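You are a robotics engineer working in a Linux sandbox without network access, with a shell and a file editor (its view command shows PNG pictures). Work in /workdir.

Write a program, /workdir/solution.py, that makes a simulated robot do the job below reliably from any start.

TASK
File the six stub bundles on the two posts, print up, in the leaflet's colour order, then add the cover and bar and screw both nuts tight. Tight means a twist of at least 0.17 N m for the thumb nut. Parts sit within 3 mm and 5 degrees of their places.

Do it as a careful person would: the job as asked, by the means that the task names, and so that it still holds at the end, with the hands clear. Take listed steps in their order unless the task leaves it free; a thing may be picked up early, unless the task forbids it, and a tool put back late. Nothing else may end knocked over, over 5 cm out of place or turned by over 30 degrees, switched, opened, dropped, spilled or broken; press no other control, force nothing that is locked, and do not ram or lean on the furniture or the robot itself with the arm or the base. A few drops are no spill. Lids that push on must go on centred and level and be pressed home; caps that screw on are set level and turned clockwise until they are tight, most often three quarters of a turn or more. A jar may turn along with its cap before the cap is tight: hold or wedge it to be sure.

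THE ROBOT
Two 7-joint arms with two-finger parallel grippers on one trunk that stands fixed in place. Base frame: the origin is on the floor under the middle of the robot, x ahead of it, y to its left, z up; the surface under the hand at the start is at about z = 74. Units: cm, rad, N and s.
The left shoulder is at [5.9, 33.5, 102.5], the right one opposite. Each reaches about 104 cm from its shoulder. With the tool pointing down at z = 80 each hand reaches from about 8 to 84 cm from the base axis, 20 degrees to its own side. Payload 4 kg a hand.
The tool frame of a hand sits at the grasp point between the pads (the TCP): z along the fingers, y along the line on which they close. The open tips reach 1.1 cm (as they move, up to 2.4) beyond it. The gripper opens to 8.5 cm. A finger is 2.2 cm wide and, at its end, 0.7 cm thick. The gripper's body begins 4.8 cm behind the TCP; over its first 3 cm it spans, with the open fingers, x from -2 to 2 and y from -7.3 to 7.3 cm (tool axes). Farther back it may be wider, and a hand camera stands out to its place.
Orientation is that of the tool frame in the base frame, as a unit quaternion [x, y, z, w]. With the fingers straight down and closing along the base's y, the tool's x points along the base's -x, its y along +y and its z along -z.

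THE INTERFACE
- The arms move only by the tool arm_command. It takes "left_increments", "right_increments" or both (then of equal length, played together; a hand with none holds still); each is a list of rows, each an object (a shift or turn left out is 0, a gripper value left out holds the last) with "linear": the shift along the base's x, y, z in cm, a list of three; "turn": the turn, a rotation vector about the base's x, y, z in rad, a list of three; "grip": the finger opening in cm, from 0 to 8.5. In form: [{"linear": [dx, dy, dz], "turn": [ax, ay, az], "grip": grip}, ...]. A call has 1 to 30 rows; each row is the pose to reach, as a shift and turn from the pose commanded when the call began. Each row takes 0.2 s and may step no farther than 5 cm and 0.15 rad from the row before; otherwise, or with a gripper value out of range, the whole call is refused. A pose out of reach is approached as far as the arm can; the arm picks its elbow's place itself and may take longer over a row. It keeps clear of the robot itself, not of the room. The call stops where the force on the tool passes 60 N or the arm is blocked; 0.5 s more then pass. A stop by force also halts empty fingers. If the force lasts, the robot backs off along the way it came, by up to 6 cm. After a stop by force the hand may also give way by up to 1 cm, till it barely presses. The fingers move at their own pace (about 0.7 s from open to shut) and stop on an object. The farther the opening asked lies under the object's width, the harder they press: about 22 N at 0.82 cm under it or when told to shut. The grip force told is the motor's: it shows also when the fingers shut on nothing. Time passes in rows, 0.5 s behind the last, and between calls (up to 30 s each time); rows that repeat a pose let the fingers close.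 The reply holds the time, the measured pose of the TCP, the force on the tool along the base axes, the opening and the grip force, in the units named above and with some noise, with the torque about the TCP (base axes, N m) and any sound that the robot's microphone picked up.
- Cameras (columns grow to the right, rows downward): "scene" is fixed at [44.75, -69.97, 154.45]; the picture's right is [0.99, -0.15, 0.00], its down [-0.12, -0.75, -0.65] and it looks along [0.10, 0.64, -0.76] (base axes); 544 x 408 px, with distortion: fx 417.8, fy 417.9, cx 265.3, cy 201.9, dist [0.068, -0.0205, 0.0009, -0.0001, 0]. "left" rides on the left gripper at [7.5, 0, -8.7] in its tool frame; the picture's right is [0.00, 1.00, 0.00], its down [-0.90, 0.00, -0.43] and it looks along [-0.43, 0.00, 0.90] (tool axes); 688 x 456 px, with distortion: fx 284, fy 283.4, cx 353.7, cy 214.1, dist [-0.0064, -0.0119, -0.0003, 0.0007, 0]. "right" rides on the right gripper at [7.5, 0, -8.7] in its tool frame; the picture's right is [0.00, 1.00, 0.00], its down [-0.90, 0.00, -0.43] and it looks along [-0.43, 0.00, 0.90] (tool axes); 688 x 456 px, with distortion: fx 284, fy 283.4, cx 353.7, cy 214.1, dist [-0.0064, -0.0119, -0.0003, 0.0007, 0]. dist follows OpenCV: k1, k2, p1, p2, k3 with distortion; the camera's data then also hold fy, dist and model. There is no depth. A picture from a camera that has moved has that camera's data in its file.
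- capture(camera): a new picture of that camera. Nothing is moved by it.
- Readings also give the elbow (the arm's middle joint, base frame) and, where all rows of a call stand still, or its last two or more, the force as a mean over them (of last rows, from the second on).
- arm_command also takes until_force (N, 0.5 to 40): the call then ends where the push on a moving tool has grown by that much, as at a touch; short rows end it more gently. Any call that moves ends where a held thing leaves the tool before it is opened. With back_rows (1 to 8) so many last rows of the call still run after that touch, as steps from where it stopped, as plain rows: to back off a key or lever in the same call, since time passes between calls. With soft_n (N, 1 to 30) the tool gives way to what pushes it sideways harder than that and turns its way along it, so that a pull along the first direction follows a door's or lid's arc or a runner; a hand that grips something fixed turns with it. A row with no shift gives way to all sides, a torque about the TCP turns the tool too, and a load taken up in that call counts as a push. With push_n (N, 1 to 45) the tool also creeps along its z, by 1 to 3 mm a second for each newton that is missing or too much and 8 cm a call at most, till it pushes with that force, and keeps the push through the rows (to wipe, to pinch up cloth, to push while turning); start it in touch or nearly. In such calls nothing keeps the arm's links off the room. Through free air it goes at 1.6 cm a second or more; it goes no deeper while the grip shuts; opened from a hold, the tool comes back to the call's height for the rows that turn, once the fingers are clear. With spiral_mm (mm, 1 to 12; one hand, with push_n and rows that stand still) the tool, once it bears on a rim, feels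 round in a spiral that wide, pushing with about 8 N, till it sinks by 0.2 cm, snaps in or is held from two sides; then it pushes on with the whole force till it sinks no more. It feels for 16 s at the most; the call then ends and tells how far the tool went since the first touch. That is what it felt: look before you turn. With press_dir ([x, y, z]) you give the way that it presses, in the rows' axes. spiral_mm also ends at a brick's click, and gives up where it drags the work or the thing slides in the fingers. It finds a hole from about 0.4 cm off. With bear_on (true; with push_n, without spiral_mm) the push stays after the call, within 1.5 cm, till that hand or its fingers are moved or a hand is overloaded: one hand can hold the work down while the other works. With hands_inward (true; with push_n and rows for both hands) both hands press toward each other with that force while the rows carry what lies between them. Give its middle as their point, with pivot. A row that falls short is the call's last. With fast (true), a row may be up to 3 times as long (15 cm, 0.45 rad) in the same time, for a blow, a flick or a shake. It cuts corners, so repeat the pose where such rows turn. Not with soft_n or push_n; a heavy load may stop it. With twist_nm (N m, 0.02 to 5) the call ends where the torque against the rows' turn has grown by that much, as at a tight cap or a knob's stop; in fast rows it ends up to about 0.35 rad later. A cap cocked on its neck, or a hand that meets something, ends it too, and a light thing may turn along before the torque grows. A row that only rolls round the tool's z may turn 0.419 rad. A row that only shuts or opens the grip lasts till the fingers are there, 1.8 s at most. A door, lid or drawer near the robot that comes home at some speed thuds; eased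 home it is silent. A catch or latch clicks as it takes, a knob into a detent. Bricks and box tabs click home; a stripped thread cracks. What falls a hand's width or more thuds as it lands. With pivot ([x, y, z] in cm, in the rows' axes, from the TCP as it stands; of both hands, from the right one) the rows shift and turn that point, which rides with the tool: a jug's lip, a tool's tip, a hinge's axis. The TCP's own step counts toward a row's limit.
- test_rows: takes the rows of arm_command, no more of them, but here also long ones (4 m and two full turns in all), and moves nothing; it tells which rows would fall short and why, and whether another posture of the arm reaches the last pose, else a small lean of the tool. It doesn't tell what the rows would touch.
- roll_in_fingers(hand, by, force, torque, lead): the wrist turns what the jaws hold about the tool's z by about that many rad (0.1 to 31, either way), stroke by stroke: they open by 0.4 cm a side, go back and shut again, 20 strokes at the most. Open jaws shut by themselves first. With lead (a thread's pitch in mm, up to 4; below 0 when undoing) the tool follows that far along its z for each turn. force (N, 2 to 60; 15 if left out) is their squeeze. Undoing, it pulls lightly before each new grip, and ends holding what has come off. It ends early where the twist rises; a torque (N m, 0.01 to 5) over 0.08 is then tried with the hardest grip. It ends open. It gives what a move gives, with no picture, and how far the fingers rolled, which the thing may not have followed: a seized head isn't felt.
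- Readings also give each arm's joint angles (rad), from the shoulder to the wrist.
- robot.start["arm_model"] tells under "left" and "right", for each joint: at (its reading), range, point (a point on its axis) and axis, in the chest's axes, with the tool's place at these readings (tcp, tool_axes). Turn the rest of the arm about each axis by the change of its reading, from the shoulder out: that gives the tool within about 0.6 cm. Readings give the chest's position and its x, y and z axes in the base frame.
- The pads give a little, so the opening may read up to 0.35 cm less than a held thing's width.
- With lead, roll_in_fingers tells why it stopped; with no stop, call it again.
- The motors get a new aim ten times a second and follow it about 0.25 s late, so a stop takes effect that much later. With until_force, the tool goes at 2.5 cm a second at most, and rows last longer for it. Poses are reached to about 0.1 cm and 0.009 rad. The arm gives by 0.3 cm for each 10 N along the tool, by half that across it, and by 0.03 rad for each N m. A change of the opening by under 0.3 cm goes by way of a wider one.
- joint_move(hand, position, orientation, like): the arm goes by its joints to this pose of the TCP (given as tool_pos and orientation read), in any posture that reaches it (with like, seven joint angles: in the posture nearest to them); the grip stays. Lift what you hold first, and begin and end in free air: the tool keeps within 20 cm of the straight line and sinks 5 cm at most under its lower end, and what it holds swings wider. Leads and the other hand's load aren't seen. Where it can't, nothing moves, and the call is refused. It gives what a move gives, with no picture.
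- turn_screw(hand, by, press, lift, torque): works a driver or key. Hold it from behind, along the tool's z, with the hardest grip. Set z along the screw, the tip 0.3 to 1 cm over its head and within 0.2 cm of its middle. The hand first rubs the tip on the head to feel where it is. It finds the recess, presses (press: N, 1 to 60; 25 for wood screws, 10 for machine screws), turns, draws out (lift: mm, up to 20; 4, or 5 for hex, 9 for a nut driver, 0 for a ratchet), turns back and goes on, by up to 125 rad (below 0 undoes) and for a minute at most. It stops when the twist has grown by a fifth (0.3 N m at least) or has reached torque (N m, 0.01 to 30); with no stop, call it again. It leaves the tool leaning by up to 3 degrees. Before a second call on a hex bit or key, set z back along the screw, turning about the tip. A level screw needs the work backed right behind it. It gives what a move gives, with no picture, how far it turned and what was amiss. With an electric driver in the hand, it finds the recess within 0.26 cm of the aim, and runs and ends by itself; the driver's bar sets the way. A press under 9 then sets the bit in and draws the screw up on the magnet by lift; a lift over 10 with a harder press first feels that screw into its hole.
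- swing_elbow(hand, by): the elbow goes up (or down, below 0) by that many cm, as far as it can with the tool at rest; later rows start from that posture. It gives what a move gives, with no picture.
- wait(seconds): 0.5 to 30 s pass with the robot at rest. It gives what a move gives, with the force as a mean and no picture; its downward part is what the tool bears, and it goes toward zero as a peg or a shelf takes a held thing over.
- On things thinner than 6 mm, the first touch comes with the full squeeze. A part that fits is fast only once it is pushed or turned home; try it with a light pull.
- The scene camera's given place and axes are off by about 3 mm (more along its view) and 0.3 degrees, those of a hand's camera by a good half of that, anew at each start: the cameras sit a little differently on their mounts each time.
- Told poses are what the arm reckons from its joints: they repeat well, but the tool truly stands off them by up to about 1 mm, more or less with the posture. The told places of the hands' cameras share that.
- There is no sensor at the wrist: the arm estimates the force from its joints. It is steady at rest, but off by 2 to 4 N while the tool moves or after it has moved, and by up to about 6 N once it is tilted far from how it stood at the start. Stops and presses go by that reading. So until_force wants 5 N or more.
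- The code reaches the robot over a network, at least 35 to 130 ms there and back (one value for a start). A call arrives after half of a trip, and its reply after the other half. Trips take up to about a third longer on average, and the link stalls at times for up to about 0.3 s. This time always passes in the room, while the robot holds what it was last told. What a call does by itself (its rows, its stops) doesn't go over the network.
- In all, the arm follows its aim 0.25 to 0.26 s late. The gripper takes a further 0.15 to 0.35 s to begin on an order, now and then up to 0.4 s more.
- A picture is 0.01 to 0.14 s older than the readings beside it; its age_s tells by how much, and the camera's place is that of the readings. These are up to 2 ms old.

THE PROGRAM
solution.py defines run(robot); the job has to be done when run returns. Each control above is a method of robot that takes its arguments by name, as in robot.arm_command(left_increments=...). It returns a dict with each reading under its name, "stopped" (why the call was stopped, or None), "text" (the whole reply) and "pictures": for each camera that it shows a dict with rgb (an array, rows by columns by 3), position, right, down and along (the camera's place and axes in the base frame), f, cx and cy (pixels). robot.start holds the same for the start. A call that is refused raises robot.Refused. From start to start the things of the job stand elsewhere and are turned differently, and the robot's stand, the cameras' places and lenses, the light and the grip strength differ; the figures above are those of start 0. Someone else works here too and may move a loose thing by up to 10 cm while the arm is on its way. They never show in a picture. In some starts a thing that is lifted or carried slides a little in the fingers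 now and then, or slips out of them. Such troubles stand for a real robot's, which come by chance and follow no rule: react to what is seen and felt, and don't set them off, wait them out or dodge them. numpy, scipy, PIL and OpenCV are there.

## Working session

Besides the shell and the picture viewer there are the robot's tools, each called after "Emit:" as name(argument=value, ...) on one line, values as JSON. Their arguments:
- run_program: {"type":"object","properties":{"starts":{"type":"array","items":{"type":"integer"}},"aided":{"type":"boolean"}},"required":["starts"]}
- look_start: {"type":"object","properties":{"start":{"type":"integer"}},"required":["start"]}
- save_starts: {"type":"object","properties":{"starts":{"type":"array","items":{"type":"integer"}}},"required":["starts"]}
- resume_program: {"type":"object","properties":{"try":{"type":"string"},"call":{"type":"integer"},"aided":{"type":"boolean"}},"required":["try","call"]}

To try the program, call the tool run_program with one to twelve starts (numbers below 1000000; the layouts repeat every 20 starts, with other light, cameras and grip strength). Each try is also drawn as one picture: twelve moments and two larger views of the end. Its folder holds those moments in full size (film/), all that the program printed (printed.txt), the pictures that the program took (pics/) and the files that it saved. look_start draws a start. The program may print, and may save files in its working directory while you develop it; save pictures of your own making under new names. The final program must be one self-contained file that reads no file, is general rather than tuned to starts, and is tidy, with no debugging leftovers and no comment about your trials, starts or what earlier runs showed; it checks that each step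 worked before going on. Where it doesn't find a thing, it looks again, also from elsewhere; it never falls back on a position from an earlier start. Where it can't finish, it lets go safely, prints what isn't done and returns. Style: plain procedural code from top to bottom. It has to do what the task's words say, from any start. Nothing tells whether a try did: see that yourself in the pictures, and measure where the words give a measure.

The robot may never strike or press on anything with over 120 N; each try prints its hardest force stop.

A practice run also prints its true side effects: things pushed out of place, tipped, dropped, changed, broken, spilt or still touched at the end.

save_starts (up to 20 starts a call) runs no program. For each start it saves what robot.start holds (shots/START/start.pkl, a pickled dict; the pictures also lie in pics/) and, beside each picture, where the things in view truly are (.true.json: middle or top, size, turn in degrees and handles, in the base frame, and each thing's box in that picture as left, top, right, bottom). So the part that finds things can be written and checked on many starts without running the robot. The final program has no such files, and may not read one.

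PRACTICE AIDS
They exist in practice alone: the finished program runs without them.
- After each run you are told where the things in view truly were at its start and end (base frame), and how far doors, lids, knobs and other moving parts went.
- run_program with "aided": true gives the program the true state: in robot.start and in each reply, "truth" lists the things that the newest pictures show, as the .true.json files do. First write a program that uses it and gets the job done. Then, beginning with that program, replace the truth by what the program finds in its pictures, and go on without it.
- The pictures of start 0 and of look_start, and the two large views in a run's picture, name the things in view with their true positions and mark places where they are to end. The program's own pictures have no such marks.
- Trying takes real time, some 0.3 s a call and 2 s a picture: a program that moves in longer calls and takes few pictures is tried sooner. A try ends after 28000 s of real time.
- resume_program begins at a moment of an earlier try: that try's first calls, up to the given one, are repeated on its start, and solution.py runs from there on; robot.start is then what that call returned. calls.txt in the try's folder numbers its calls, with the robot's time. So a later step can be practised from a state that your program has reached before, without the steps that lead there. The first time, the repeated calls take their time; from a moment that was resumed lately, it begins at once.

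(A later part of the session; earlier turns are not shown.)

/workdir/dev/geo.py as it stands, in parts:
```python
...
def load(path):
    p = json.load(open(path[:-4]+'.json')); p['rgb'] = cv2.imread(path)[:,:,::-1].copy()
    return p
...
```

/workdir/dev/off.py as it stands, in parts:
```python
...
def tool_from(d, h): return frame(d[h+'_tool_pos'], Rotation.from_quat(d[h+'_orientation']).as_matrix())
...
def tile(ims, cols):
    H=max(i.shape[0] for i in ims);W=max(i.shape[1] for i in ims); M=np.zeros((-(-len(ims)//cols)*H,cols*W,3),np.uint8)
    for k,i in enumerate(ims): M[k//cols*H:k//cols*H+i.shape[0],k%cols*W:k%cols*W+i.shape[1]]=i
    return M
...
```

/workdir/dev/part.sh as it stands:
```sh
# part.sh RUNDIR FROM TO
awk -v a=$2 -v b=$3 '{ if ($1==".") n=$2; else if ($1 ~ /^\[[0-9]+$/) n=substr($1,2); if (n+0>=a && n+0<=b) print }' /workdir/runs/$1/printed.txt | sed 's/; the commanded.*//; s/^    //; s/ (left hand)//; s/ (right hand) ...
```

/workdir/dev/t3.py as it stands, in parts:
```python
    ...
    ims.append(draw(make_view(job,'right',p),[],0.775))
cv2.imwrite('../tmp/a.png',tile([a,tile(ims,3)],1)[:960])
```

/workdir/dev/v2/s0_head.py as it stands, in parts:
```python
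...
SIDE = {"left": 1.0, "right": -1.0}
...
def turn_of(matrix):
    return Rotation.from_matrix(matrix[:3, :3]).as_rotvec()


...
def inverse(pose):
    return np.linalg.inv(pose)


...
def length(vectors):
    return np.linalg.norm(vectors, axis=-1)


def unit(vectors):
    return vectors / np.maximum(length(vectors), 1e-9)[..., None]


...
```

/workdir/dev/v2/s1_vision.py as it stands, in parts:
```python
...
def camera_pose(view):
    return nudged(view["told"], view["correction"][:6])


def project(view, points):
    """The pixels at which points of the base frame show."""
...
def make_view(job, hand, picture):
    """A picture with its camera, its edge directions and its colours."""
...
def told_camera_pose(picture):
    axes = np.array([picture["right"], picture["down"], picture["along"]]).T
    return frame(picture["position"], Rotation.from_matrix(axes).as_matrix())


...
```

```bash
cd /workdir; for s in 9 2 3 0 16 7 13 19; do echo $s $(stat -c '%y' runs/009_start$s/printed.txt runs/009_start$s/view_002.pkl runs/009_start$s/solution.py| cut -c12-19); done; grep -n -B28 -A12 "jammed" runs/009_start13/printed.txt | cut -c1-170; grep -n -B8 "orange: it slid" runs/009_start13/printed.txt | cut -c1-170;  sh dev/part.sh 009_start13 180 185 | cut -c1-170; sh dev/part.sh 009_start19 109 128 | cut -c1-170
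```

```text
9 16:15:51 16:08:58
2 16:10:30 16:07:32
3 16:16:24 16:07:33
0 16:24:28 16:09:13
16 16:24:53 16:07:32
7 16:24:28 16:07:34
13 16:30:10 16:09:10
19 16:26:16 16:09:06
45-    . 46 pick_up>travel l [64.06, 25.12, 77.94] w6.92 g0 F[-0.2, 0.9, -0.3] Tz0.06 q7=1.26 73.8s  
46-    . 47 _run>pick_up l [64.09, 25.09, 75.67] w6.92 g0 F[-1.2, 0.9, 1.1] Tz-0.09 q7=1.25 76.7s stopped in row 11 (left hand): touch; the commanded pose now lies on the
47-    . 48 pick_up l [63.98, 25.13, 75.96] w6.92 g0 F[-1.6, 1.1, -0.6] Tz-0.01 q7=1.25 77.6s  
48-    . 49 pick_up>set_grip l [64.0, 25.08, 76.01] w5.60 g40 F[-0.5, 0.3, 0.0] Tz-0.08 q7=1.25 79.4s  
49-[50 79s] fit_load yellow held [0.14 0.16 1.07] [   0.56   -0.21 -179.77] (64.03 25.08 74.92 y-95.2 t0.0) TRUE yellow [64.0, 24.9] top74.9 y-95.0 t0
50-    . 51 pick_up l [64.03, 25.09, 79.52] w5.60 g40 F[-0.5, 0.5, -1.0] Tz-0.11 q7=1.26 80.7s  
51-    . 52 look_beside_load>travel l [54.99, 10.17, 86.58] w5.60 g40 F[-0.1, -0.4, -1.4] Tz-0.07 q7=1.31 82.5s  
52-[53 82s] fit_load yellow held [0.13 0.16 1.07] [   0.63   -0.13 -179.78] (54.97 10.19 85.47 y-117.8 t0.2) TRUE yellow [54.9, 10.0] top85.5 y-118.0 t0
53-[53 82s] fit_file (63.98 3.41 75.38 y-118.0 t0.0) b0.81 moved 0.19 TRUE two-po [63.9, 3.2] top82.8 y-118.0 t0
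54-    . 54 find_posts l [64.16, 3.48, 86.25] w5.60 g40 F[-0.1, 0.1, -0.8] Tz-0.03 q7=1.38 84.1s  
55-    . 55 find_posts>centre_on l [64.23, 3.46, 85.09] w5.60 g41 F[-0.7, 0.6, -0.4] Tz-0.14 q7=1.39 85.0s  
56-    . 56 find_posts l [64.24, 3.42, 84.8] w5.60 g40 F[-0.5, 0.6, -0.8] Tz-0.08 q7=1.38 87.2s stopped in row 8 (left hand): touch; the commanded pose now lies on the ro
57-    . 57 find_posts>centre_on l [64.08, 3.36, 85.0] w5.60 g40 F[0.4, 0.9, -0.7] Tz-0.09 q7=1.38 88.1s  
58-    . 58 find_posts>centre_on l [64.13, 3.36, 85.1] w5.60 g40 F[0.8, 1.2, -0.6] Tz-0.15 q7=1.38 89.1s  
59-    . 59 find_posts l [64.12, 3.37, 84.74] w5.60 g40 F[-2.3, 1.4, 0.3] Tz-0.07 q7=1.38 91.0s stopped in row 7 (left hand): touch; the commanded pose now lies on the ro
60-    . 60 find_posts>centre_on l [64.28, 3.48, 85.06] w5.60 g40 F[-0.9, -0.2, -0.2] Tz-0.08 q7=1.38 92.0s  
61-    . 61 find_posts l [64.36, 3.41, 84.8] w5.60 g41 F[-0.3, 1.9, -0.2] Tz0.01 q7=1.38 94.4s stopped in row 8 (left hand): touch; the commanded pose now lies on the row
62-    . 62 find_posts>centre_on l [64.08, 3.62, 85.04] w5.60 g40 F[-0.4, 0.0, -1.2] Tz-0.10 q7=1.38 95.3s  
63-    . 63 find_posts>centre_on l [64.08, 3.62, 85.04] w5.60 g40 F[-0.4, 0.2, -0.8] Tz-0.09 q7=1.38 96.3s  
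64-    . 64 find_posts>centre_on l [64.12, 3.53, 85.04] w5.60 g40 F[-0.9, 1.0, -1.6] Tz-0.03 q7=1.39 97.4s  
65-    . 65 find_posts l [64.07, 3.52, 84.1] w5.60 g40 F[-1.7, -1.6, -0.8] Tz-0.13 q7=1.38 99.4s  
66-    . 66 slide_down l [64.1, 3.48, 83.41] w5.60 g41 F[-1.5, 0.2, 0.7] Tz-0.02 q7=1.38 100.9s stopped in row 5 (left hand): touch; the commanded pose now lies on the ro
67-    . 67 slide_down l [64.09, 3.48, 83.4] w5.60 g40 F[-1.4, 0.5, 0.5] Tz-0.08 q7=1.37 102.3s stopped in row 4 (left hand): touch; the commanded pose now lies on the ro
68-    . 68 slide_down l [64.08, 3.49, 83.41] w5.60 g40 F[-1.6, 1.0, 0.2] Tz-0.07 q7=1.38 103.7s stopped in row 4 (left hand): touch; the commanded pose now lies on the r
69-    . 69 slide_down l [64.1, 3.48, 83.41] w5.60 g40 F[-0.8, 0.9, 0.3] Tz-0.07 q7=1.38 105.0s stopped in row 4 (left hand): touch; the commanded pose now lies on the ro
70-    . 70 slide_down l [64.12, 3.47, 83.43] w5.60 g40 F[-0.6, -0.2, 0.9] Tz-0.10 q7=1.38 106.4s stopped in row 4 (left hand): touch; the commanded pose now lies on the 
71-    . 71 slide_down l [64.09, 3.49, 83.44] w5.60 g40 F[-2.1, -0.7, -0.9] Tz-0.08 q7=1.38 107.8s stopped in row 4 (left hand): touch; the commanded pose now lies on the
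72-    . 72 slide_down l [64.03, 3.53, 83.39] w5.60 g40 F[-1.0, -0.4, 0.1] Tz0.00 q7=1.38 109.2s stopped in row 4 (left hand): touch; the commanded pose now lies on the r
73:yellow: it jammed on the posts; trying again
74-    . 73 recover>rise l [63.96, 3.63, 86.59] w5.60 g41 F[-0.4, 0.1, -1.0] Tz-0.02 q7=1.39 110.2s  
75-    . 74 put_down>travel l [58.23, 16.07, 79.19] w5.60 g40 F[-0.4, 0.8, -0.9] Tz-0.06 q7=1.44 112.9s  
76-    . 75 recover>put_down l [58.32, 16.04, 76.03] w5.60 g40 F[-0.8, 0.6, 1.0] Tz0.11 q7=1.43 115.7s stopped in row 10 (left hand): touch; the commanded pose now lies o
77-    . 76 let_go>set_grip l [58.32, 16.03, 76.03] w6.88 g0 F[-0.5, 0.7, 0.8] Tz0.11 q7=1.43 116.9s  
78-    . 77 recover>put_down l [58.26, 16.06, 80.02] w6.88 g0 F[-1.0, 0.2, -1.2] Tz-0.04 q7=1.45 117.8s  
79-    . 78 recover>rise l [58.29, 16.03, 86.65] w6.88 g0 F[-0.4, 0.1, -1.1] Tz0.04 q7=1.48 119.1s  
80-    . 79 look_from_above>travel l [65.02, 6.2, 88.34] w8.48 g0 F[-1.4, 0.7, -0.4] Tz-0.01 q7=1.34 120.6s  
81-[80 121s] sighting file (63.92 3.42 75.37 y-118.2 t0.0) 0.7s
82-    . 81 look_from_above>travel l [58.32, 19.03, 98.9] w8.48 g0 F[-0.1, 0.4, -0.9] Tz0.02 q7=1.20 123.1s  
83-[82 123s] sighting yellow (58.29 15.94 74.87 y-120.1 t0.0) 0.1s
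84-[82 123s] grasp yellow left [58.29 15.94 76.  ] lean [ 0. -0.  0.] yaw -120 0.0s
85-    . 83 approach>travel l [58.29, 15.89, 81.96] w6.88 g0 F[0.4, 0.7, -1.5] Tz-0.03 q7=-1.20 128.2s  
114-    . 107 pick_up>travel r [70.82, -24.08, 77.93] w6.88 g0 F[-0.4, 0.0, 1.1] Tz0.14 q7=1.42 165.3s  
115-    . 108 _run>pick_up r [70.8, -24.12, 75.66] w6.88 g0 F[0.4, -0.2, 1.7] Tz0.08 q7=1.42 168.2s stopped in row 11 (right hand): touch; the commanded pose now lies on 
116-    . 109 pick_up r [70.85, -24.06, 76.07] w6.88 g0 F[0.5, -0.8, 0.9] Tz0.04 q7=1.41 169.0s  
117-    . 110 pick_up>set_grip r [70.85, -24.05, 76.09] w5.60 g33 F[0.0, -0.4, 1.5] Tz0.12 q7=1.41 170.3s  
118-[111 170s] fit_load orange held [0.02 0.04 1.14] [ 0.09 -0.09 -0.16] (70.85 -24.04 74.93 y-90.3 t0.2) TRUE orange [70.9, -24.1] top74.9 y-90.0 t0
119-    . 112 pick_up r [70.79, -24.06, 79.55] w5.60 g33 F[-0.8, -0.5, 0.3] Tz0.11 q7=1.41 171.7s  
120-    . 113 look_beside_load>travel r [53.21, 6.85, 86.63] w5.60 g33 F[0.4, -0.5, 0.3] Tz0.07 q7=0.42 174.6s  
121-[114 175s] fit_load orange held [0.03 0.03 1.68] [-0.05  0.02  0.1 ] (53.25 6.86 84.90 y-117.9 t0.4) TRUE orange [53.3, 6.8] top84.9 y-118.0 t0
122:orange: it slid in the fingers; trying again
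[180 263s]    TRUTH pink stub bundle [66.0, -26.8, 75.1] -95.0 14 [74.0, 76.2]
[180 263s] grasp purple left [47.4 -3.  76. ] lean [ 0. -0.  0.] yaw 89 0.0s
. 181 approach>travel l [47.43, -2.99, 81.87] w6.88 g0 F[-0.7, 1.0, -0.4] Tz0.05 q7=0.63 266.5s  
[182 266s] fit_part purple (47.45 -2.77 74.87 y89.3 t0.1) b1.00 moved 0.24 TRUE purple [47.4, -3.0] top74.9 y89.0 t0
[182 266s] grasp purple left [47.45 -2.77 76.  ] lean [ 0. -0.  0.] yaw 89 0.0s
. 183 pick_up>travel l [47.41, -2.81, 77.85] w6.88 g0 F[0.0, 0.6, -0.9] Tz0.01 q7=0.61 267.6s  
. 184 one>pick_up l [47.54, -2.81, 76.52] w6.88 g0 F[-2.1, 0.7, 1.2] Tz-0.11 q7=0.60 269.9s stopped in row 9: touch
[184 270s] TROUBLE a finger came down on something
. 185 recover>rise l [47.41, -2.8, 86.64] w6.88 g0 F[-0.3, 0.3, -0.4] Tz0.03 q7=0.65 271.4s  
[185 271s] grasp cover left [73.2  26.4  76.98] lean [ 0. -0.  0.] yaw 97 0.0s
[109 176s]    TRUTH green stub bundle [66.9, -7.5, 75.6] 87.0 25 [74.0, 77.2]
[109 176s] grasp pink right [ 78.31 -12.4   76.34] lean [ 0.   -5.82  0.  ] yaw -90 0.1s
. 110 park>travel l [36.02, 48.94, 102.47] w8.53 g0 F[-2.1, -2.5, 0.4] Tz0.08 q7=-1.82 179.8s  
. 111 approach>travel r [66.18, -22.51, 87.82] w6.88 g0 F[-1.6, -1.8, -0.3] Tz0.07 q7=0.34 184.7s  
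. 112 approach>travel r [77.61, -12.41, 82.23] w6.88 g0 F[-0.7, -1.6, -0.7] Tz0.15 q7=1.25 187.1s  
[113 187s] fit_part pink (78.47 -12.54 74.89 y-90.3 t0.1) b1.00 moved 0.14 TRUE pink s [78.5, -12.4] top74.9 y-90.0 t0
[113 187s] grasp pink right [ 78.27 -12.54  76.34] lean [-0.03 -5.82  0.  ] yaw -90 0.1s
. 114 pick_up>travel r [78.06, -12.56, 78.24] w6.88 g0 F[-0.8, -0.6, -0.6] Tz0.05 q7=1.24 188.6s  
. 115 one>pick_up r [78.31, -12.53, 75.97] w6.91 g0 F[-1.1, -1.0, 1.9] Tz0.25 q7=1.24 191.8s stopped in row 11: touch
. 116 one>pick_up r [78.2, -12.5, 76.2] w6.88 g0 F[0.2, -0.8, -0.3] Tz0.12 q7=1.24 192.6s  
. 117 pick_up>set_grip r [78.37, -12.45, 76.65] w4.72 g1 F[-0.3, -0.5, 3.9] Tz0.09 q7=1.24 193.9s  
[117 194s] TROUBLE the fingers did not close on it
. 118 recover>rise r [78.31, -12.45, 86.87] w4.68 g0 F[0.2, -0.3, -0.9] Tz0.10 q7=1.26 195.4s  
[118 195s] grasp purple right [44.3 -2.  76. ] lean [ 0. -0.  0.] yaw -109 0.0s
. 119 approach>travel r [44.38, -2.0, 82.04] w6.88 g0 F[-2.7, -0.8, 0.2] Tz0.06 q7=0.47 198.6s  
[120 199s] fit_part purple (44.31 -2.15 74.92 y70.6 t0.1) b1.00 moved 0.16 TRUE purple [44.3, -2.0] top74.9 y71.0 t0
[120 199s] grasp purple right [44.31 -2.15 76.  ] lean [ 0. -0.  0.] yaw -109 0.0s
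. 121 pick_up>travel r [44.28, -2.22, 77.87] w6.88 g0 F[-0.6, -0.8, 0.1] Tz0.05 q7=0.46 199.9s  
. 122 one>pick_up r [44.35, -2.1, 75.63] w6.91 g1 F[-0.9, -0.7, 1.5] Tz0.04 q7=0.46 202.9s stopped in row 11: touch
. 123 one>pick_up r [44.27, -2.23, 75.97] w6.88 g0 F[-0.4, -0.4, -0.6] Tz-0.03 q7=0.45 203.7s  
. 124 pick_up>set_grip r [44.29, -2.2, 76.01] w5.62 g36 F[-0.7, -0.6, -0.6] Tz0.13 q7=0.45 205.6s  
[125 206s] fit_load purple held [ 0.08 -0.07  1.09] [ -0.04   0.01 179.87] (44.32 -2.16 74.89 y70.6 t0.2) TRUE purple [44.3, -2.1] top74.9 y71.0 t0
. 126 one>pick_up r [44.24, -2.15, 79.51] w5.62 g35 F[0.2, -0.5, -1.8] Tz-0.06 q7=0.45 207.0s  
. 127 one>rise r [44.25, -2.21, 86.64] w4.68 g0 F[-0.3, -0.3, -0.9] Tz0.02 q7=0.47 209.2s stopped in row 3: the held thing left the tool
[127 209s] TROUBLE it left the fingers
. 128 let_go>set_grip r [44.25, -2.21, 86.64] w6.88 g0 F[-0.2, -0.3, -0.7] Tz0.01 q7=0.47 210.4s  
[128 210s] grasp cover left [59.   20.   76.98] lean [ 0. -0.  0.] yaw 88 0.1sstat: cannot statx 'runs/009_start9/view_002.pkl': No such file or directory
stat: cannot statx 'runs/009_start2/view_002.pkl': No such file or directory
stat: cannot statx 'runs/009_start3/view_002.pkl': No such file or directory
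stat: cannot statx 'runs/009_start0/view_002.pkl': No such file or directory
stat: cannot statx 'runs/009_start16/view_002.pkl': No such file or directory
stat: cannot statx 'runs/009_start7/view_002.pkl': No such file or directory
stat: cannot statx 'runs/009_start13/view_002.pkl': No such file or directory
stat: cannot statx 'runs/009_start19/view_002.pkl': No such file or directory
```

```bash
cd /workdir; grep -h "calibration" runs/009_start*/printed.txt runs/008_start*/printed.txt; grep -E "fit_load|fit_file|find_posts [lr]|fit_part" runs/009_start13/printed.txt | sed -n 1,40p | cut -c1-170; ls runs/009_start13/o*c053*
```

```text
[14 24s] calibration left [ 0.1   0.1  -0.29 -0.11  0.01  0.17  0.02 -0.05 -0.72]
[25 40s] calibration right [ 0.14  0.03  0.14  0.08 -0.14  0.27 -0.14 -0.43 -1.68]
[14 24s] calibration left [ 0.06  0.04  0.38 -0.01 -0.16 -0.06 -0.15 -0.69  0.02]
[25 40s] calibration right [-0.01  0.26  0.01  0.04 -0.13  0.2  -0.1  -0.31 -0.37]
[14 26s] calibration left [-0.21  0.22  0.12  0.17 -0.02 -0.06  0.22 -0.83 -0.72]
[25 44s] calibration right [-0.13 -0.07 -0.26  0.04  0.02  0.12  0.3   0.21 -1.11]
[14 25s] calibration left [ 0.1   0.11 -0.23 -0.05 -0.03 -0.03  0.18 -0.61 -0.77]
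[25 42s] calibration right [-0.08  0.02 -0.29  0.07  0.19 -0.28  0.07 -0.11 -1.45]
[14 24s] calibration left [-0.    0.14  0.02 -0.17  0.05  0.07  0.09 -0.09 -0.59]
[25 40s] calibration right [ 0.06  0.01 -0.54 -0.03 -0.22  0.2   1.3   0.35 -0.59]
[29 49s] calibration left [ 0.05 -0.01  0.   -0.07  0.12 -0.1   0.09 -0.78 -1.89]
[40 64s] calibration right [-0.21 -0.11 -0.09  0.02  0.17 -0.04  0.2  -0.95 -1.03]
[29 61s] calibration left [ 0.19 -0.01  0.29 -0.05 -0.14 -0.01 -0.14  0.08 -0.08]
[40 78s] calibration right [ 0.06  0.   -0.16 -0.07 -0.08 -0.02 -0.15 -0.82 -1.16]
[31 76s] calibration left [ 0.21 -0.08  0.12  0.02 -0.08 -0.02  0.3  -0.02 -0.87]
[42 94s] calibration right [ 0.02  0.13  0.06 -0.09 -0.03  0.06  0.11 -0.63  0.27]
[27 43s] fit_part blue (50.25 -29.52 74.94 y-42.3 t0.0) b0.98 moved 0.07 TRUE blue s [50.3, -29.5] top74.9 y-42.0 t0
[32 50s] fit_load blue held [0.06 0.02 1.08] [  -0.61    0.13 -179.83] (50.19 -29.54 74.90 y-42.6 t0.1) TRUE blue s [50.2, -29.6] top74.9 y-43.0 t0
[35 54s] fit_load blue held [0.04 0.01 1.09] [  -0.33   -0.04 -179.87] (55.07 10.06 85.44 y-117.8 t0.5) TRUE blue s [55.1, 10.0] top85.5 y-118.0 t0
[35 54s] fit_file (63.84 3.27 75.36 y-118.1 t0.0) b0.71 moved 0.10 TRUE two-po [63.9, 3.2] top82.8 y-118.0 t0
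    . 36 find_posts r [63.82, 3.33, 86.22] w5.60 g41 F[-0.6, -0.2, -0.7] Tz0.14 q7=-2.36 55.7s  
    . 38 find_posts r [63.85, 3.21, 84.09] w5.60 g40 F[-0.5, -0.7, -0.5] Tz0.16 q7=-2.35 58.8s  
[45 73s] fit_part yellow (64.05 25.10 74.89 y-95.3 t0.2) b1.00 moved 0.20 TRUE yellow [64.0, 24.9] top74.9 y-95.0 t0
[50 79s] fit_load yellow held [0.14 0.16 1.07] [   0.56   -0.21 -179.77] (64.03 25.08 74.92 y-95.2 t0.0) TRUE yellow [64.0, 24.9] top74.9 y-95.0 t0
[53 82s] fit_load yellow held [0.13 0.16 1.07] [   0.63   -0.13 -179.78] (54.97 10.19 85.47 y-117.8 t0.2) TRUE yellow [54.9, 10.0] top85.5 y-118.0 t0
[53 82s] fit_file (63.98 3.41 75.38 y-118.0 t0.0) b0.81 moved 0.19 TRUE two-po [63.9, 3.2] top82.8 y-118.0 t0
    . 54 find_posts l [64.16, 3.48, 86.25] w5.60 g40 F[-0.1, 0.1, -0.8] Tz-0.03 q7=1.38 84.1s  
    . 56 find_posts l [64.24, 3.42, 84.8] w5.60 g40 F[-0.5, 0.6, -0.8] Tz-0.08 q7=1.38 87.2s stopped in row 8 (left hand): touch; the commanded pose now lies on the row's
    . 59 find_posts l [64.12, 3.37, 84.74] w5.60 g40 F[-2.3, 1.4, 0.3] Tz-0.07 q7=1.38 91.0s stopped in row 7 (left hand): touch; the commanded pose now lies on the row's
    . 61 find_posts l [64.36, 3.41, 84.8] w5.60 g41 F[-0.3, 1.9, -0.2] Tz0.01 q7=1.38 94.4s stopped in row 8 (left hand): touch; the commanded pose now lies on the row's 
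    . 65 find_posts l [64.07, 3.52, 84.1] w5.60 g40 F[-1.7, -1.6, -0.8] Tz-0.13 q7=1.38 99.4s  
[84 128s] fit_part yellow (58.31 15.95 74.90 y-120.0 t0.1) b1.00 moved 0.02 TRUE yellow [58.2, 15.8] top74.9 y-120.0 t0
[89 134s] fit_load yellow held [-0.22  0.18  1.06] [-0.09  0.19 -0.24] (58.32 15.92 74.91 y-120.2 t0.1) TRUE yellow [58.2, 15.8] top74.9 y-120.0 t0
[92 137s] fit_load yellow held [-0.22  0.18  1.06] [-0.06  0.19 -0.21] (53.27 6.87 85.59 y-118.3 t0.2) TRUE yellow [53.2, 6.7] top85.6 y-118.0 t0
[92 137s] fit_file (63.93 3.38 75.36 y-117.9 t0.0) b0.77 moved 0.06 TRUE two-po [63.9, 3.2] top82.8 y-118.0 t0
    . 93 find_posts l [63.95, 3.68, 86.17] w5.60 g33 F[-0.4, 0.3, -0.9] Tz0.00 q7=-1.43 138.3s  
    . 95 find_posts l [63.94, 3.73, 84.8] w5.60 g33 F[-0.6, 1.3, -0.5] Tz-0.03 q7=-1.43 141.2s stopped in row 7 (left hand): touch; the commanded pose now lies on the row
    . 98 find_posts l [63.92, 3.48, 83.98] w5.60 g33 F[1.5, -1.1, 0.0] Tz-0.01 q7=-1.43 145.3s  
[106 164s] fit_part orange (70.81 -24.10 74.94 y-90.2 t0.1) b1.00 moved 0.04 TRUE orange [70.8, -24.1] top74.9 y-90.0 t0
[111 170s] fit_load orange held [0.02 0.04 1.14] [ 0.09 -0.09 -0.16] (70.85 -24.04 74.93 y-90.3 t0.2) TRUE orange [70.9, -24.1] top74.9 y-90.0 t0
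[114 175s] fit_load orange held [0.03 0.03 1.68] [-0.05  0.02  0.1 ] (53.25 6.86 84.90 y-117.9 t0.4) TRUE orange [53.3, 6.8] top84.9 y-118.0 t0
[126 194s] fit_part orange (58.10 16.07 74.88 y-119.9 t0.0) b1.00 moved 0.06 TRUE orange [58.0, 16.0] top74.9 y-120.0 t0
[131 200s] fit_load orange held [-0.19  0.18  1.07] [-0.17 -0.36 -0.15] (58.09 16.08 74.90 y-119.9 t0.1) TRUE orange [58.0, 16.0] top74.9 y-120.0 t0
[134 203s] fit_load orange held [-0.19  0.18  1.07] [-0.14 -0.35 -0.12] (53.18 6.67 85.57 y-118.3 t0.2) TRUE orange [53.1, 6.6] top85.6 y-118.0 t0
[134 203s] fit_file (63.98 3.34 75.34 y-118.3 t0.0) b0.74 moved 0.17 TRUE two-po [63.9, 3.2] top82.8 y-118.0 t0
    . 135 find_posts l [63.98, 3.58, 86.24] w5.60 g41 F[0.5, 0.1, -0.5] Tz0.00 q7=-1.44 205.3s  
    . 138 find_posts l [63.97, 3.58, 84.79] w5.60 g40 F[-0.7, 1.6, 0.6] Tz0.06 q7=-1.43 209.3s stopped in row 8 (left hand): touch; the commanded pose now lies on the row
    . 142 find_posts l [63.9, 3.46, 84.13] w5.60 g40 F[0.8, 0.1, -1.7] Tz0.04 q7=-1.44 214.2s  
[150 226s] fit_part green (58.19 37.37 74.85 y-179.5 t0.1) b1.00 moved 0.17 TRUE green  [58.2, 37.2] top74.9 y-180.0 t0
[155 232s] fit_load green held [-0.05  0.17  1.05] [ 0.08  0.08 -0.2 ] (58.19 37.56 74.92 y-179.2 t0.1) TRUE green  [58.2, 37.4] top74.9 y-179.0 t0
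[166 245s] fit_part pink (45.49 20.71 74.86 y-86.4 t0.1) b1.00 moved 0.23 TRUE pink s [45.4, 20.5] top74.9 y-87.0 t0
[171 252s] fit_load pink held [0.08 0.16 1.07] [   0.05    0.04 -179.91] (45.49 20.76 74.89 y-86.4 t0.0) TRUE pink s [45.5, 20.5] top74.9 y-86.0 t0
[182 266s] fit_part purple (47.45 -2.77 74.87 y89.3 t0.1) b1.00 moved 0.24 TRUE purple [47.4, -3.0] top74.9 y89.0 t0
[187 274s] fit_part cover (73.26 26.59 75.48 y-82.9 t0.2) b1.00 moved 0.20 TRUE red fi [73.2, 26.4] top75.5 y-83.0 t0
[191 278s] fit_load cover held [0.08 0.17 1.44] [  0.48   0.01 179.88] (73.27 26.64 75.48 y-82.8 t0.1) TRUE red fi [73.2, 26.4] top75.5 y-83.0 t0
[202 289s] fit_part bar (80.32 27.47 75.68 y-82.8 t0.0) b1.00 moved 0.17 TRUE clamp  [80.3, 27.3] top75.7 y-83.0 t0
runs/009_start13/o008_c053_load_yellow.jpg
runs/009_start13/o009_c053_file.jpg
```

```bash
cd /workdir/dev; python - <<'E'
exec(open('off.py').read())
np.set_printoptions(precision=3, suppress=True, linewidth=200)
for run in ('009_start13','009_start0','008_start2','008_start9','008_start14','009_start16','009_start7','009_start19'):
  for h in SIDE:
    A=[];B=[];W=[]
    for f in sorted(glob.glob(f'../runs/{run}/view_*.pkl')):
        d=pickle.load(open(f,'rb'))
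        if d['hand']!=h: continue
        t=tool_from(d['now'],h); c=told_camera_pose(d['picture'])
        A.append(np.c_[t[:3,:3],np.eye(3)]); B.append(c[:3,3]-t[:3,3]); W.append(turn_of(c@inverse(t@d['job']['mount'][h])))
    A=np.vstack(A);B=np.concatenate(B);W=np.degrees(np.concatenate(W))
    x=np.linalg.lstsq(A,B,rcond=None)[0]; w=np.linalg.lstsq(A,W,rcond=None)[0]
    print(run,h,len(B)//3,x,(A@x-B).reshape(-1,3).std(0),'| rot',w,(A@w-W).reshape(-1,3).std(0))
print(d['now']['text'][:900]); print(d['picture']['position'].tolist(), d['picture']['right'].tolist())
E
ls ../runs/009_start13/pics | head -4; cat ../runs/009_start13/pics/$(ls ../runs/009_start13/pics | grep json | sed -n 8p) | head -c 600
```

```text
009_start13 left 40 [ 7.513 -0.002 -8.766  0.06   0.178 -0.005] [0.017 0.019 0.024] | rot [-0.069  0.063 -0.055 -0.046 -0.024 -0.042] [0.046 0.045 0.056]
009_start13 right 14 [ 7.509  0.002 -8.748 -0.036  0.016 -0.14 ] [0.021 0.022 0.022] | rot [-0.082  0.008 -0.067 -0.048 -0.017  0.001] [0.038 0.035 0.043]
009_start0 left 25 [ 7.507 -0.009 -8.765  0.062 -0.18  -0.002] [0.021 0.018 0.018] | rot [ 0.017 -0.049  0.313  0.004  0.025  0.307] [0.051 0.049 0.043]
009_start0 right 22 [ 7.504 -0.005 -8.761  0.052  0.004 -0.152] [0.016 0.019 0.02 ] | rot [-0.025 -0.041  0.101 -0.014  0.026  0.11 ] [0.04  0.047 0.054]
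008_start2 left 24 [ 7.508  0.005 -8.699 -0.172  0.043  0.069] [0.021 0.015 0.024] | rot [ 0.179 -0.032 -0.064  0.182  0.007 -0.128] [0.042 0.049 0.04 ]
008_start2 right 66 [ 7.507  0.002 -8.706 -0.015 -0.039 -0.093] [0.017 0.017 0.018] | rot [ 0.229 -0.067 -0.002  0.18   0.018  0.015] [0.039 0.048 0.047]
008_start9 left 45 [ 7.512  0.004 -8.747  0.104  0.065  0.008] [0.016 0.02  0.026] | rot [ 0.048  0.054  0.009  0.012 -0.03  -0.022] [0.056 0.053 0.047]
008_start9 right 113 [ 7.506 -0.001 -8.745 -0.012  0.027 -0.095] [0.022 0.021 0.022] | rot [ 0.014 -0.036  0.073 -0.012 -0.036  0.043] [0.049 0.046 0.052]
008_start14 left 8 [ 7.502  0.007 -8.729  0.015  0.144  0.044] [0.016 0.021 0.016] | rot [-0.123  0.101 -0.285 -0.071 -0.094 -0.29 ] [0.019 0.038 0.058]
008_start14 right 50 [ 7.511  0.001 -8.724 -0.043  0.011 -0.09 ] [0.017 0.017 0.017] | rot [-0.061  0.139 -0.038 -0.111 -0.097 -0.049] [0.046 0.045 0.042]
009_start16 left 21 [ 7.499  0.009 -8.822  0.155  0.069 -0.072] [0.02  0.023 0.036] | rot [0.037 0.006 0.076 0.023 0.035 0.043] [0.03  0.05  0.035]
009_start16 right 26 [ 7.508 -0.    -8.72  -0.01   0.037 -0.089] [0.017 0.019 0.026] | rot [ 0.082 -0.046  0.022  0.052  0.016  0.04 ] [0.053 0.051 0.053]
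009_start7 left 29 [ 7.512  0.005 -8.697 -0.049  0.114  0.053] [0.019 0.022 0.022] | rot [-0.021 -0.056  0.045  0.002  0.081  0.058] [0.044 0.048 0.049]
009_start7 right 18 [ 7.5   -0.004 -8.759 -0.015 -0.006 -0.114] [0.029 0.024 0.025] | rot [-0.043 -0.134  0.154  0.002  0.1    0.075] [0.04  0.063 0.046]
009_start19 left 24 [ 7.502  0.003 -8.658 -0.157 -0.091  0.098] [0.029 0.02  0.027] | rot [-0.079 -0.031 -0.068 -0.042  0.038 -0.082] [0.037 0.048 0.044]
009_start19 right 21 [ 7.503 -0.004 -8.746  0.027 -0.034 -0.122] [0.019 0.017 0.031] | rot [-0.032  0.044  0.018 -0.052  0.022  0.043] [0.046 0.037 0.048]
time_s: 284.7
left_tool_pos: [36.01, 48.96, 102.45]
left_orientation: [0.79, 0.614, 0.001, 0.0]
left_force: [-0.2, 0.5, 1.4]
left_torque: [-0.02, -0.1, 0.1]
left_width: 3.82
left_grip_force: 0.0
left_joint angles: [-0.044, 0.105, 0.501, 1.833, -0.052, 1.216, -0.761]
left_elbow: [10.59, 33.8, 144.31]
right_tool_pos: [72.98, -16.9, 93.33]
right_orientation: [1.0, 0.026, -0.001, 0.0]
right_force: [-1.1, -1.3, 0.1]
right_torque: [0.27, -0.16, 0.04]
right_width: 8.5
right_grip_force: 0.1
right_joint angles: [0.26, 1.105, 0.157, 0.374, -0.141, 1.669, -0.15]
right_elbow: [42.49, -23.89, 121.29]
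right joints allow a turn about the tool's z of: [2.967, -3.316]
chest position: [0.01, -0.01, 102.47]
chest axes: [[1.0, 0.0, 0.0], [0.0, 1.0, 0.0], [0.0, 0.0, 1.0]]
[80.51, -16.53, 102.01] [0.053, -0.9986, 0.0005]
000_left.json
000_left.png
000_right.json
000_right.png
{"position": [36.08, 18.41, 104.17], "right": [-0.9909, 0.1345, 0.003], "down": [0.123, 0.8963, 0.4262], "along": [0.0547, 0.4227, -0.9046], "f": 284.0, "cx": 353.7, "cy": 214.1, "fy": 283.4, "dist": [-0.0064, -0.0119, -0.0003, 0.0007, 0], "model": "radial", "age_s": 0.043}
```

```bash
cd /workdir/dev; cat >> off.py <<'E'
def lv(run, n):
    d=pickle.load(open(f'/workdir/runs/{run}/view_{n:03d}.pkl','rb')); job=d['job']; job['now']=d['now']; job['truth']=d['truth']
    return job, d['hand'], make_view(job,d['hand'],d['picture'])
def drops():
    import re
    out=[]
    for s in (0,16,7,13,19):
        L=[l for l in open(f'/workdir/runs/009_start{s}/printed.txt') if 'DROPPED' in l or 'TRUTH' in l]
        for i,l in enumerate(L):
            m=re.match(r'\[(\d+) .*DROPPED (.*) \(',l)
            if m: out.append((f'009_start{s}',int(m[1]),m[2],L[i+(2 if m[2]=='second nut' else 1)].split('TRUTH')[1].strip()))
    return out
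E
python - <<'E'
exec(open('off.py').read())
import re
ims=[]
for run,n,name,tr in drops():
    if name=='cover': continue
    job,h,v=lv(run,n+2); c=eval(re.search(r'\[.*?\]',tr)[0]); u=project(v,np.array([c]))[0]
    r=30 if 'nut' in name else 100
    im=cv2.resize(cv2.getRectSubPix(np.ascontiguousarray(v['lens']['rgb'][:,:,::-1]),(2*r,2*r),tuple(u)),(280,280),interpolation=cv2.INTER_CUBIC)
    cv2.putText(im,run[9:]+' '+name+' '+tr.split(']')[1].split('[')[0],(3,14),0,0.5,(0,0,255),1); ims.append(im)
cv2.imwrite('../tmp/a.png',tile(ims,5))
E
```

```text
(no output)
```

View /workdir/tmp/a.png

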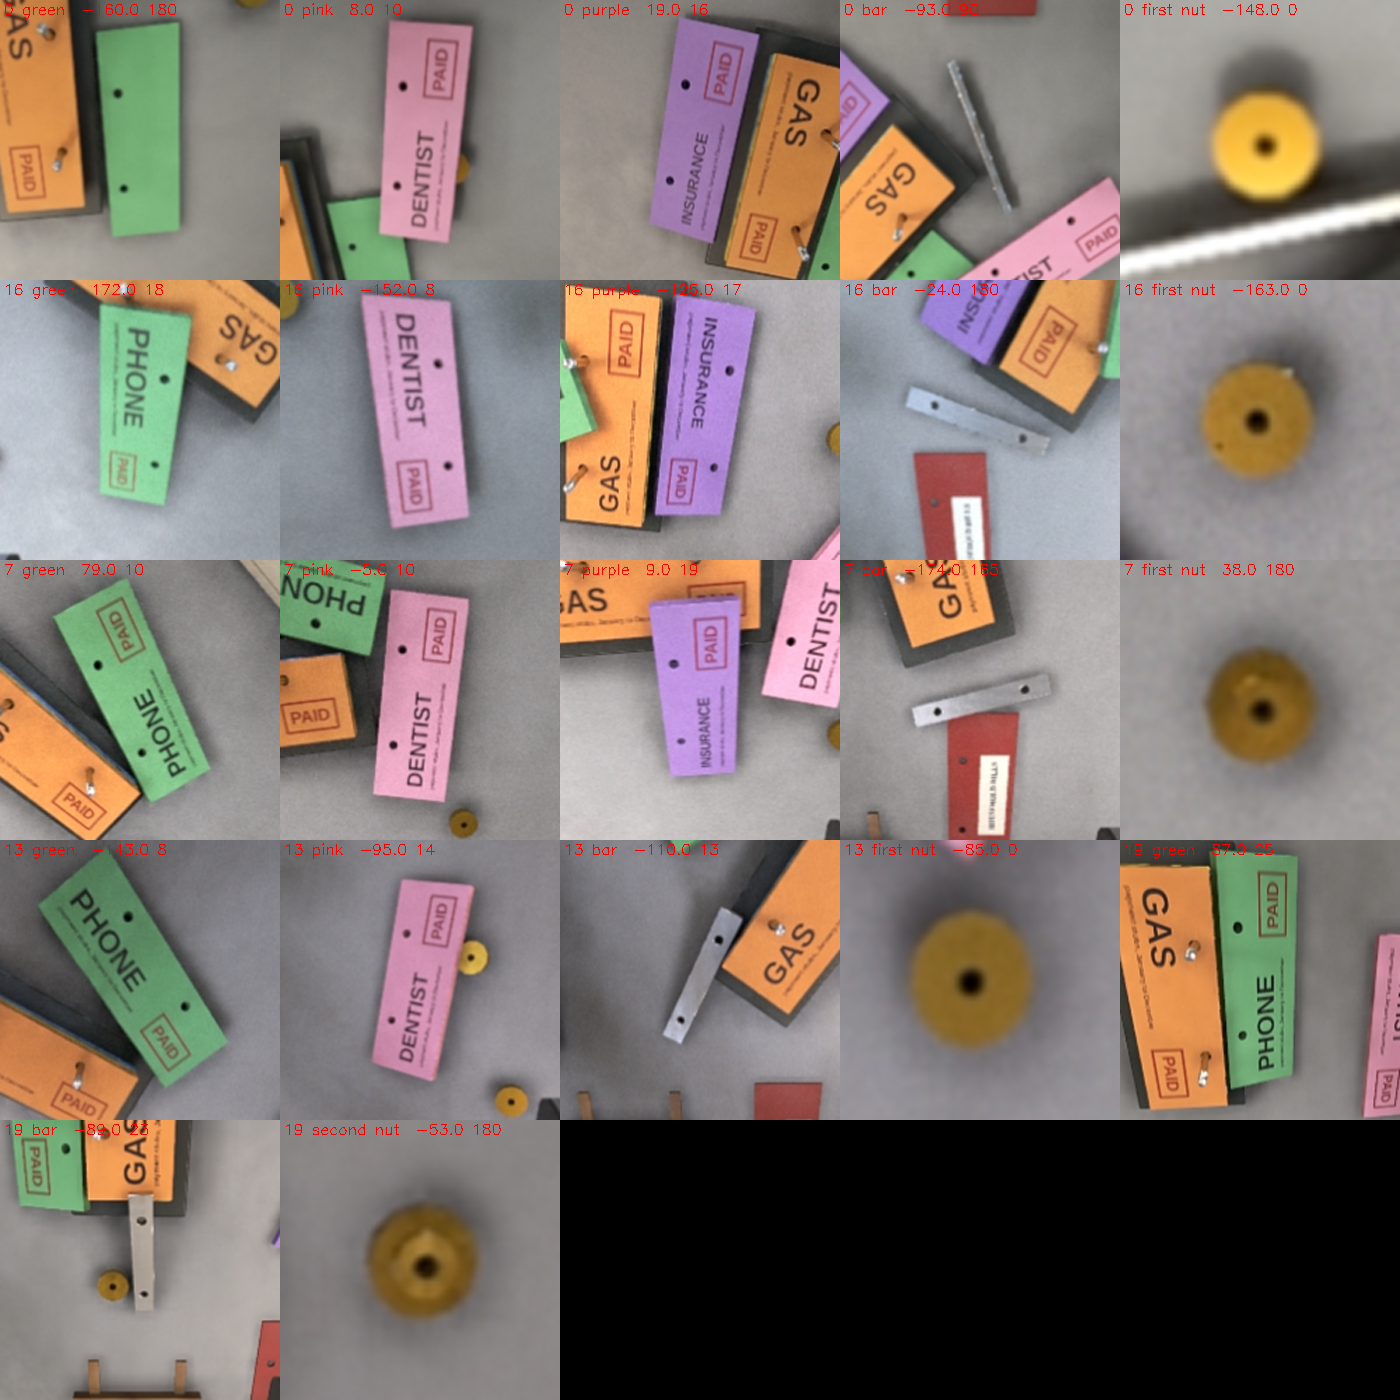

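```bash
cd /workdir/dev; python - <<'E'
exec(open('off.py').read())
import re
ims=[]
def crop(run,n,c,txt):
    job,h,v=lv(run,n); u=project(v,np.array([c]))[0]; e=camera_pose(v)[:3,3]; d=length(e-c)
    r=int(284*2.0/d*1.25)
    im=cv2.resize(cv2.getRectSubPix(np.ascontiguousarray(v['lens']['rgb'][:,:,::-1]),(2*r,2*r),tuple(u)),(300,300),interpolation=cv2.INTER_CUBIC)
    cv2.putText(im,txt+' el%d d%d'%(np.degrees(np.arcsin((e-c)[2]/d)),d),(3,14),0,0.5,(0,0,255),1); ims.append(im)
for run,n,name,tr in drops():
    if 'nut' in name and ' 180 ' in tr:
        c=np.array(eval(re.search(r'\[.*?\]',tr)[0]))
        for k in (2,4): crop(run,n+k,c,'down')
# low views of upright nuts
C=[]
for f in glob.glob('../runs/009_start[01]*/view_*.pkl'):
    d=pickle.load(open(f,'rb'))
    ts=d['truth']['things'] if isinstance(d['truth'],dict) else d['truth']
    for t in ts:
        if t['name'].startswith('thumb') and t['tilt']==0:
            e=d['picture']['position']-np.array(t['centre']); 
            if -unit(e)@d['picture']['along']>0.66: C.append((length(e)+40*e[2]/length(e),f,t['centre']))
for _,f,c in sorted(C)[:8]: crop(f.split('/')[2],int(f[-7:-4]),np.array(c),'up')
cv2.imwrite('../tmp/a.png',tile(ims,4))
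E
```

```text
(no output)
```

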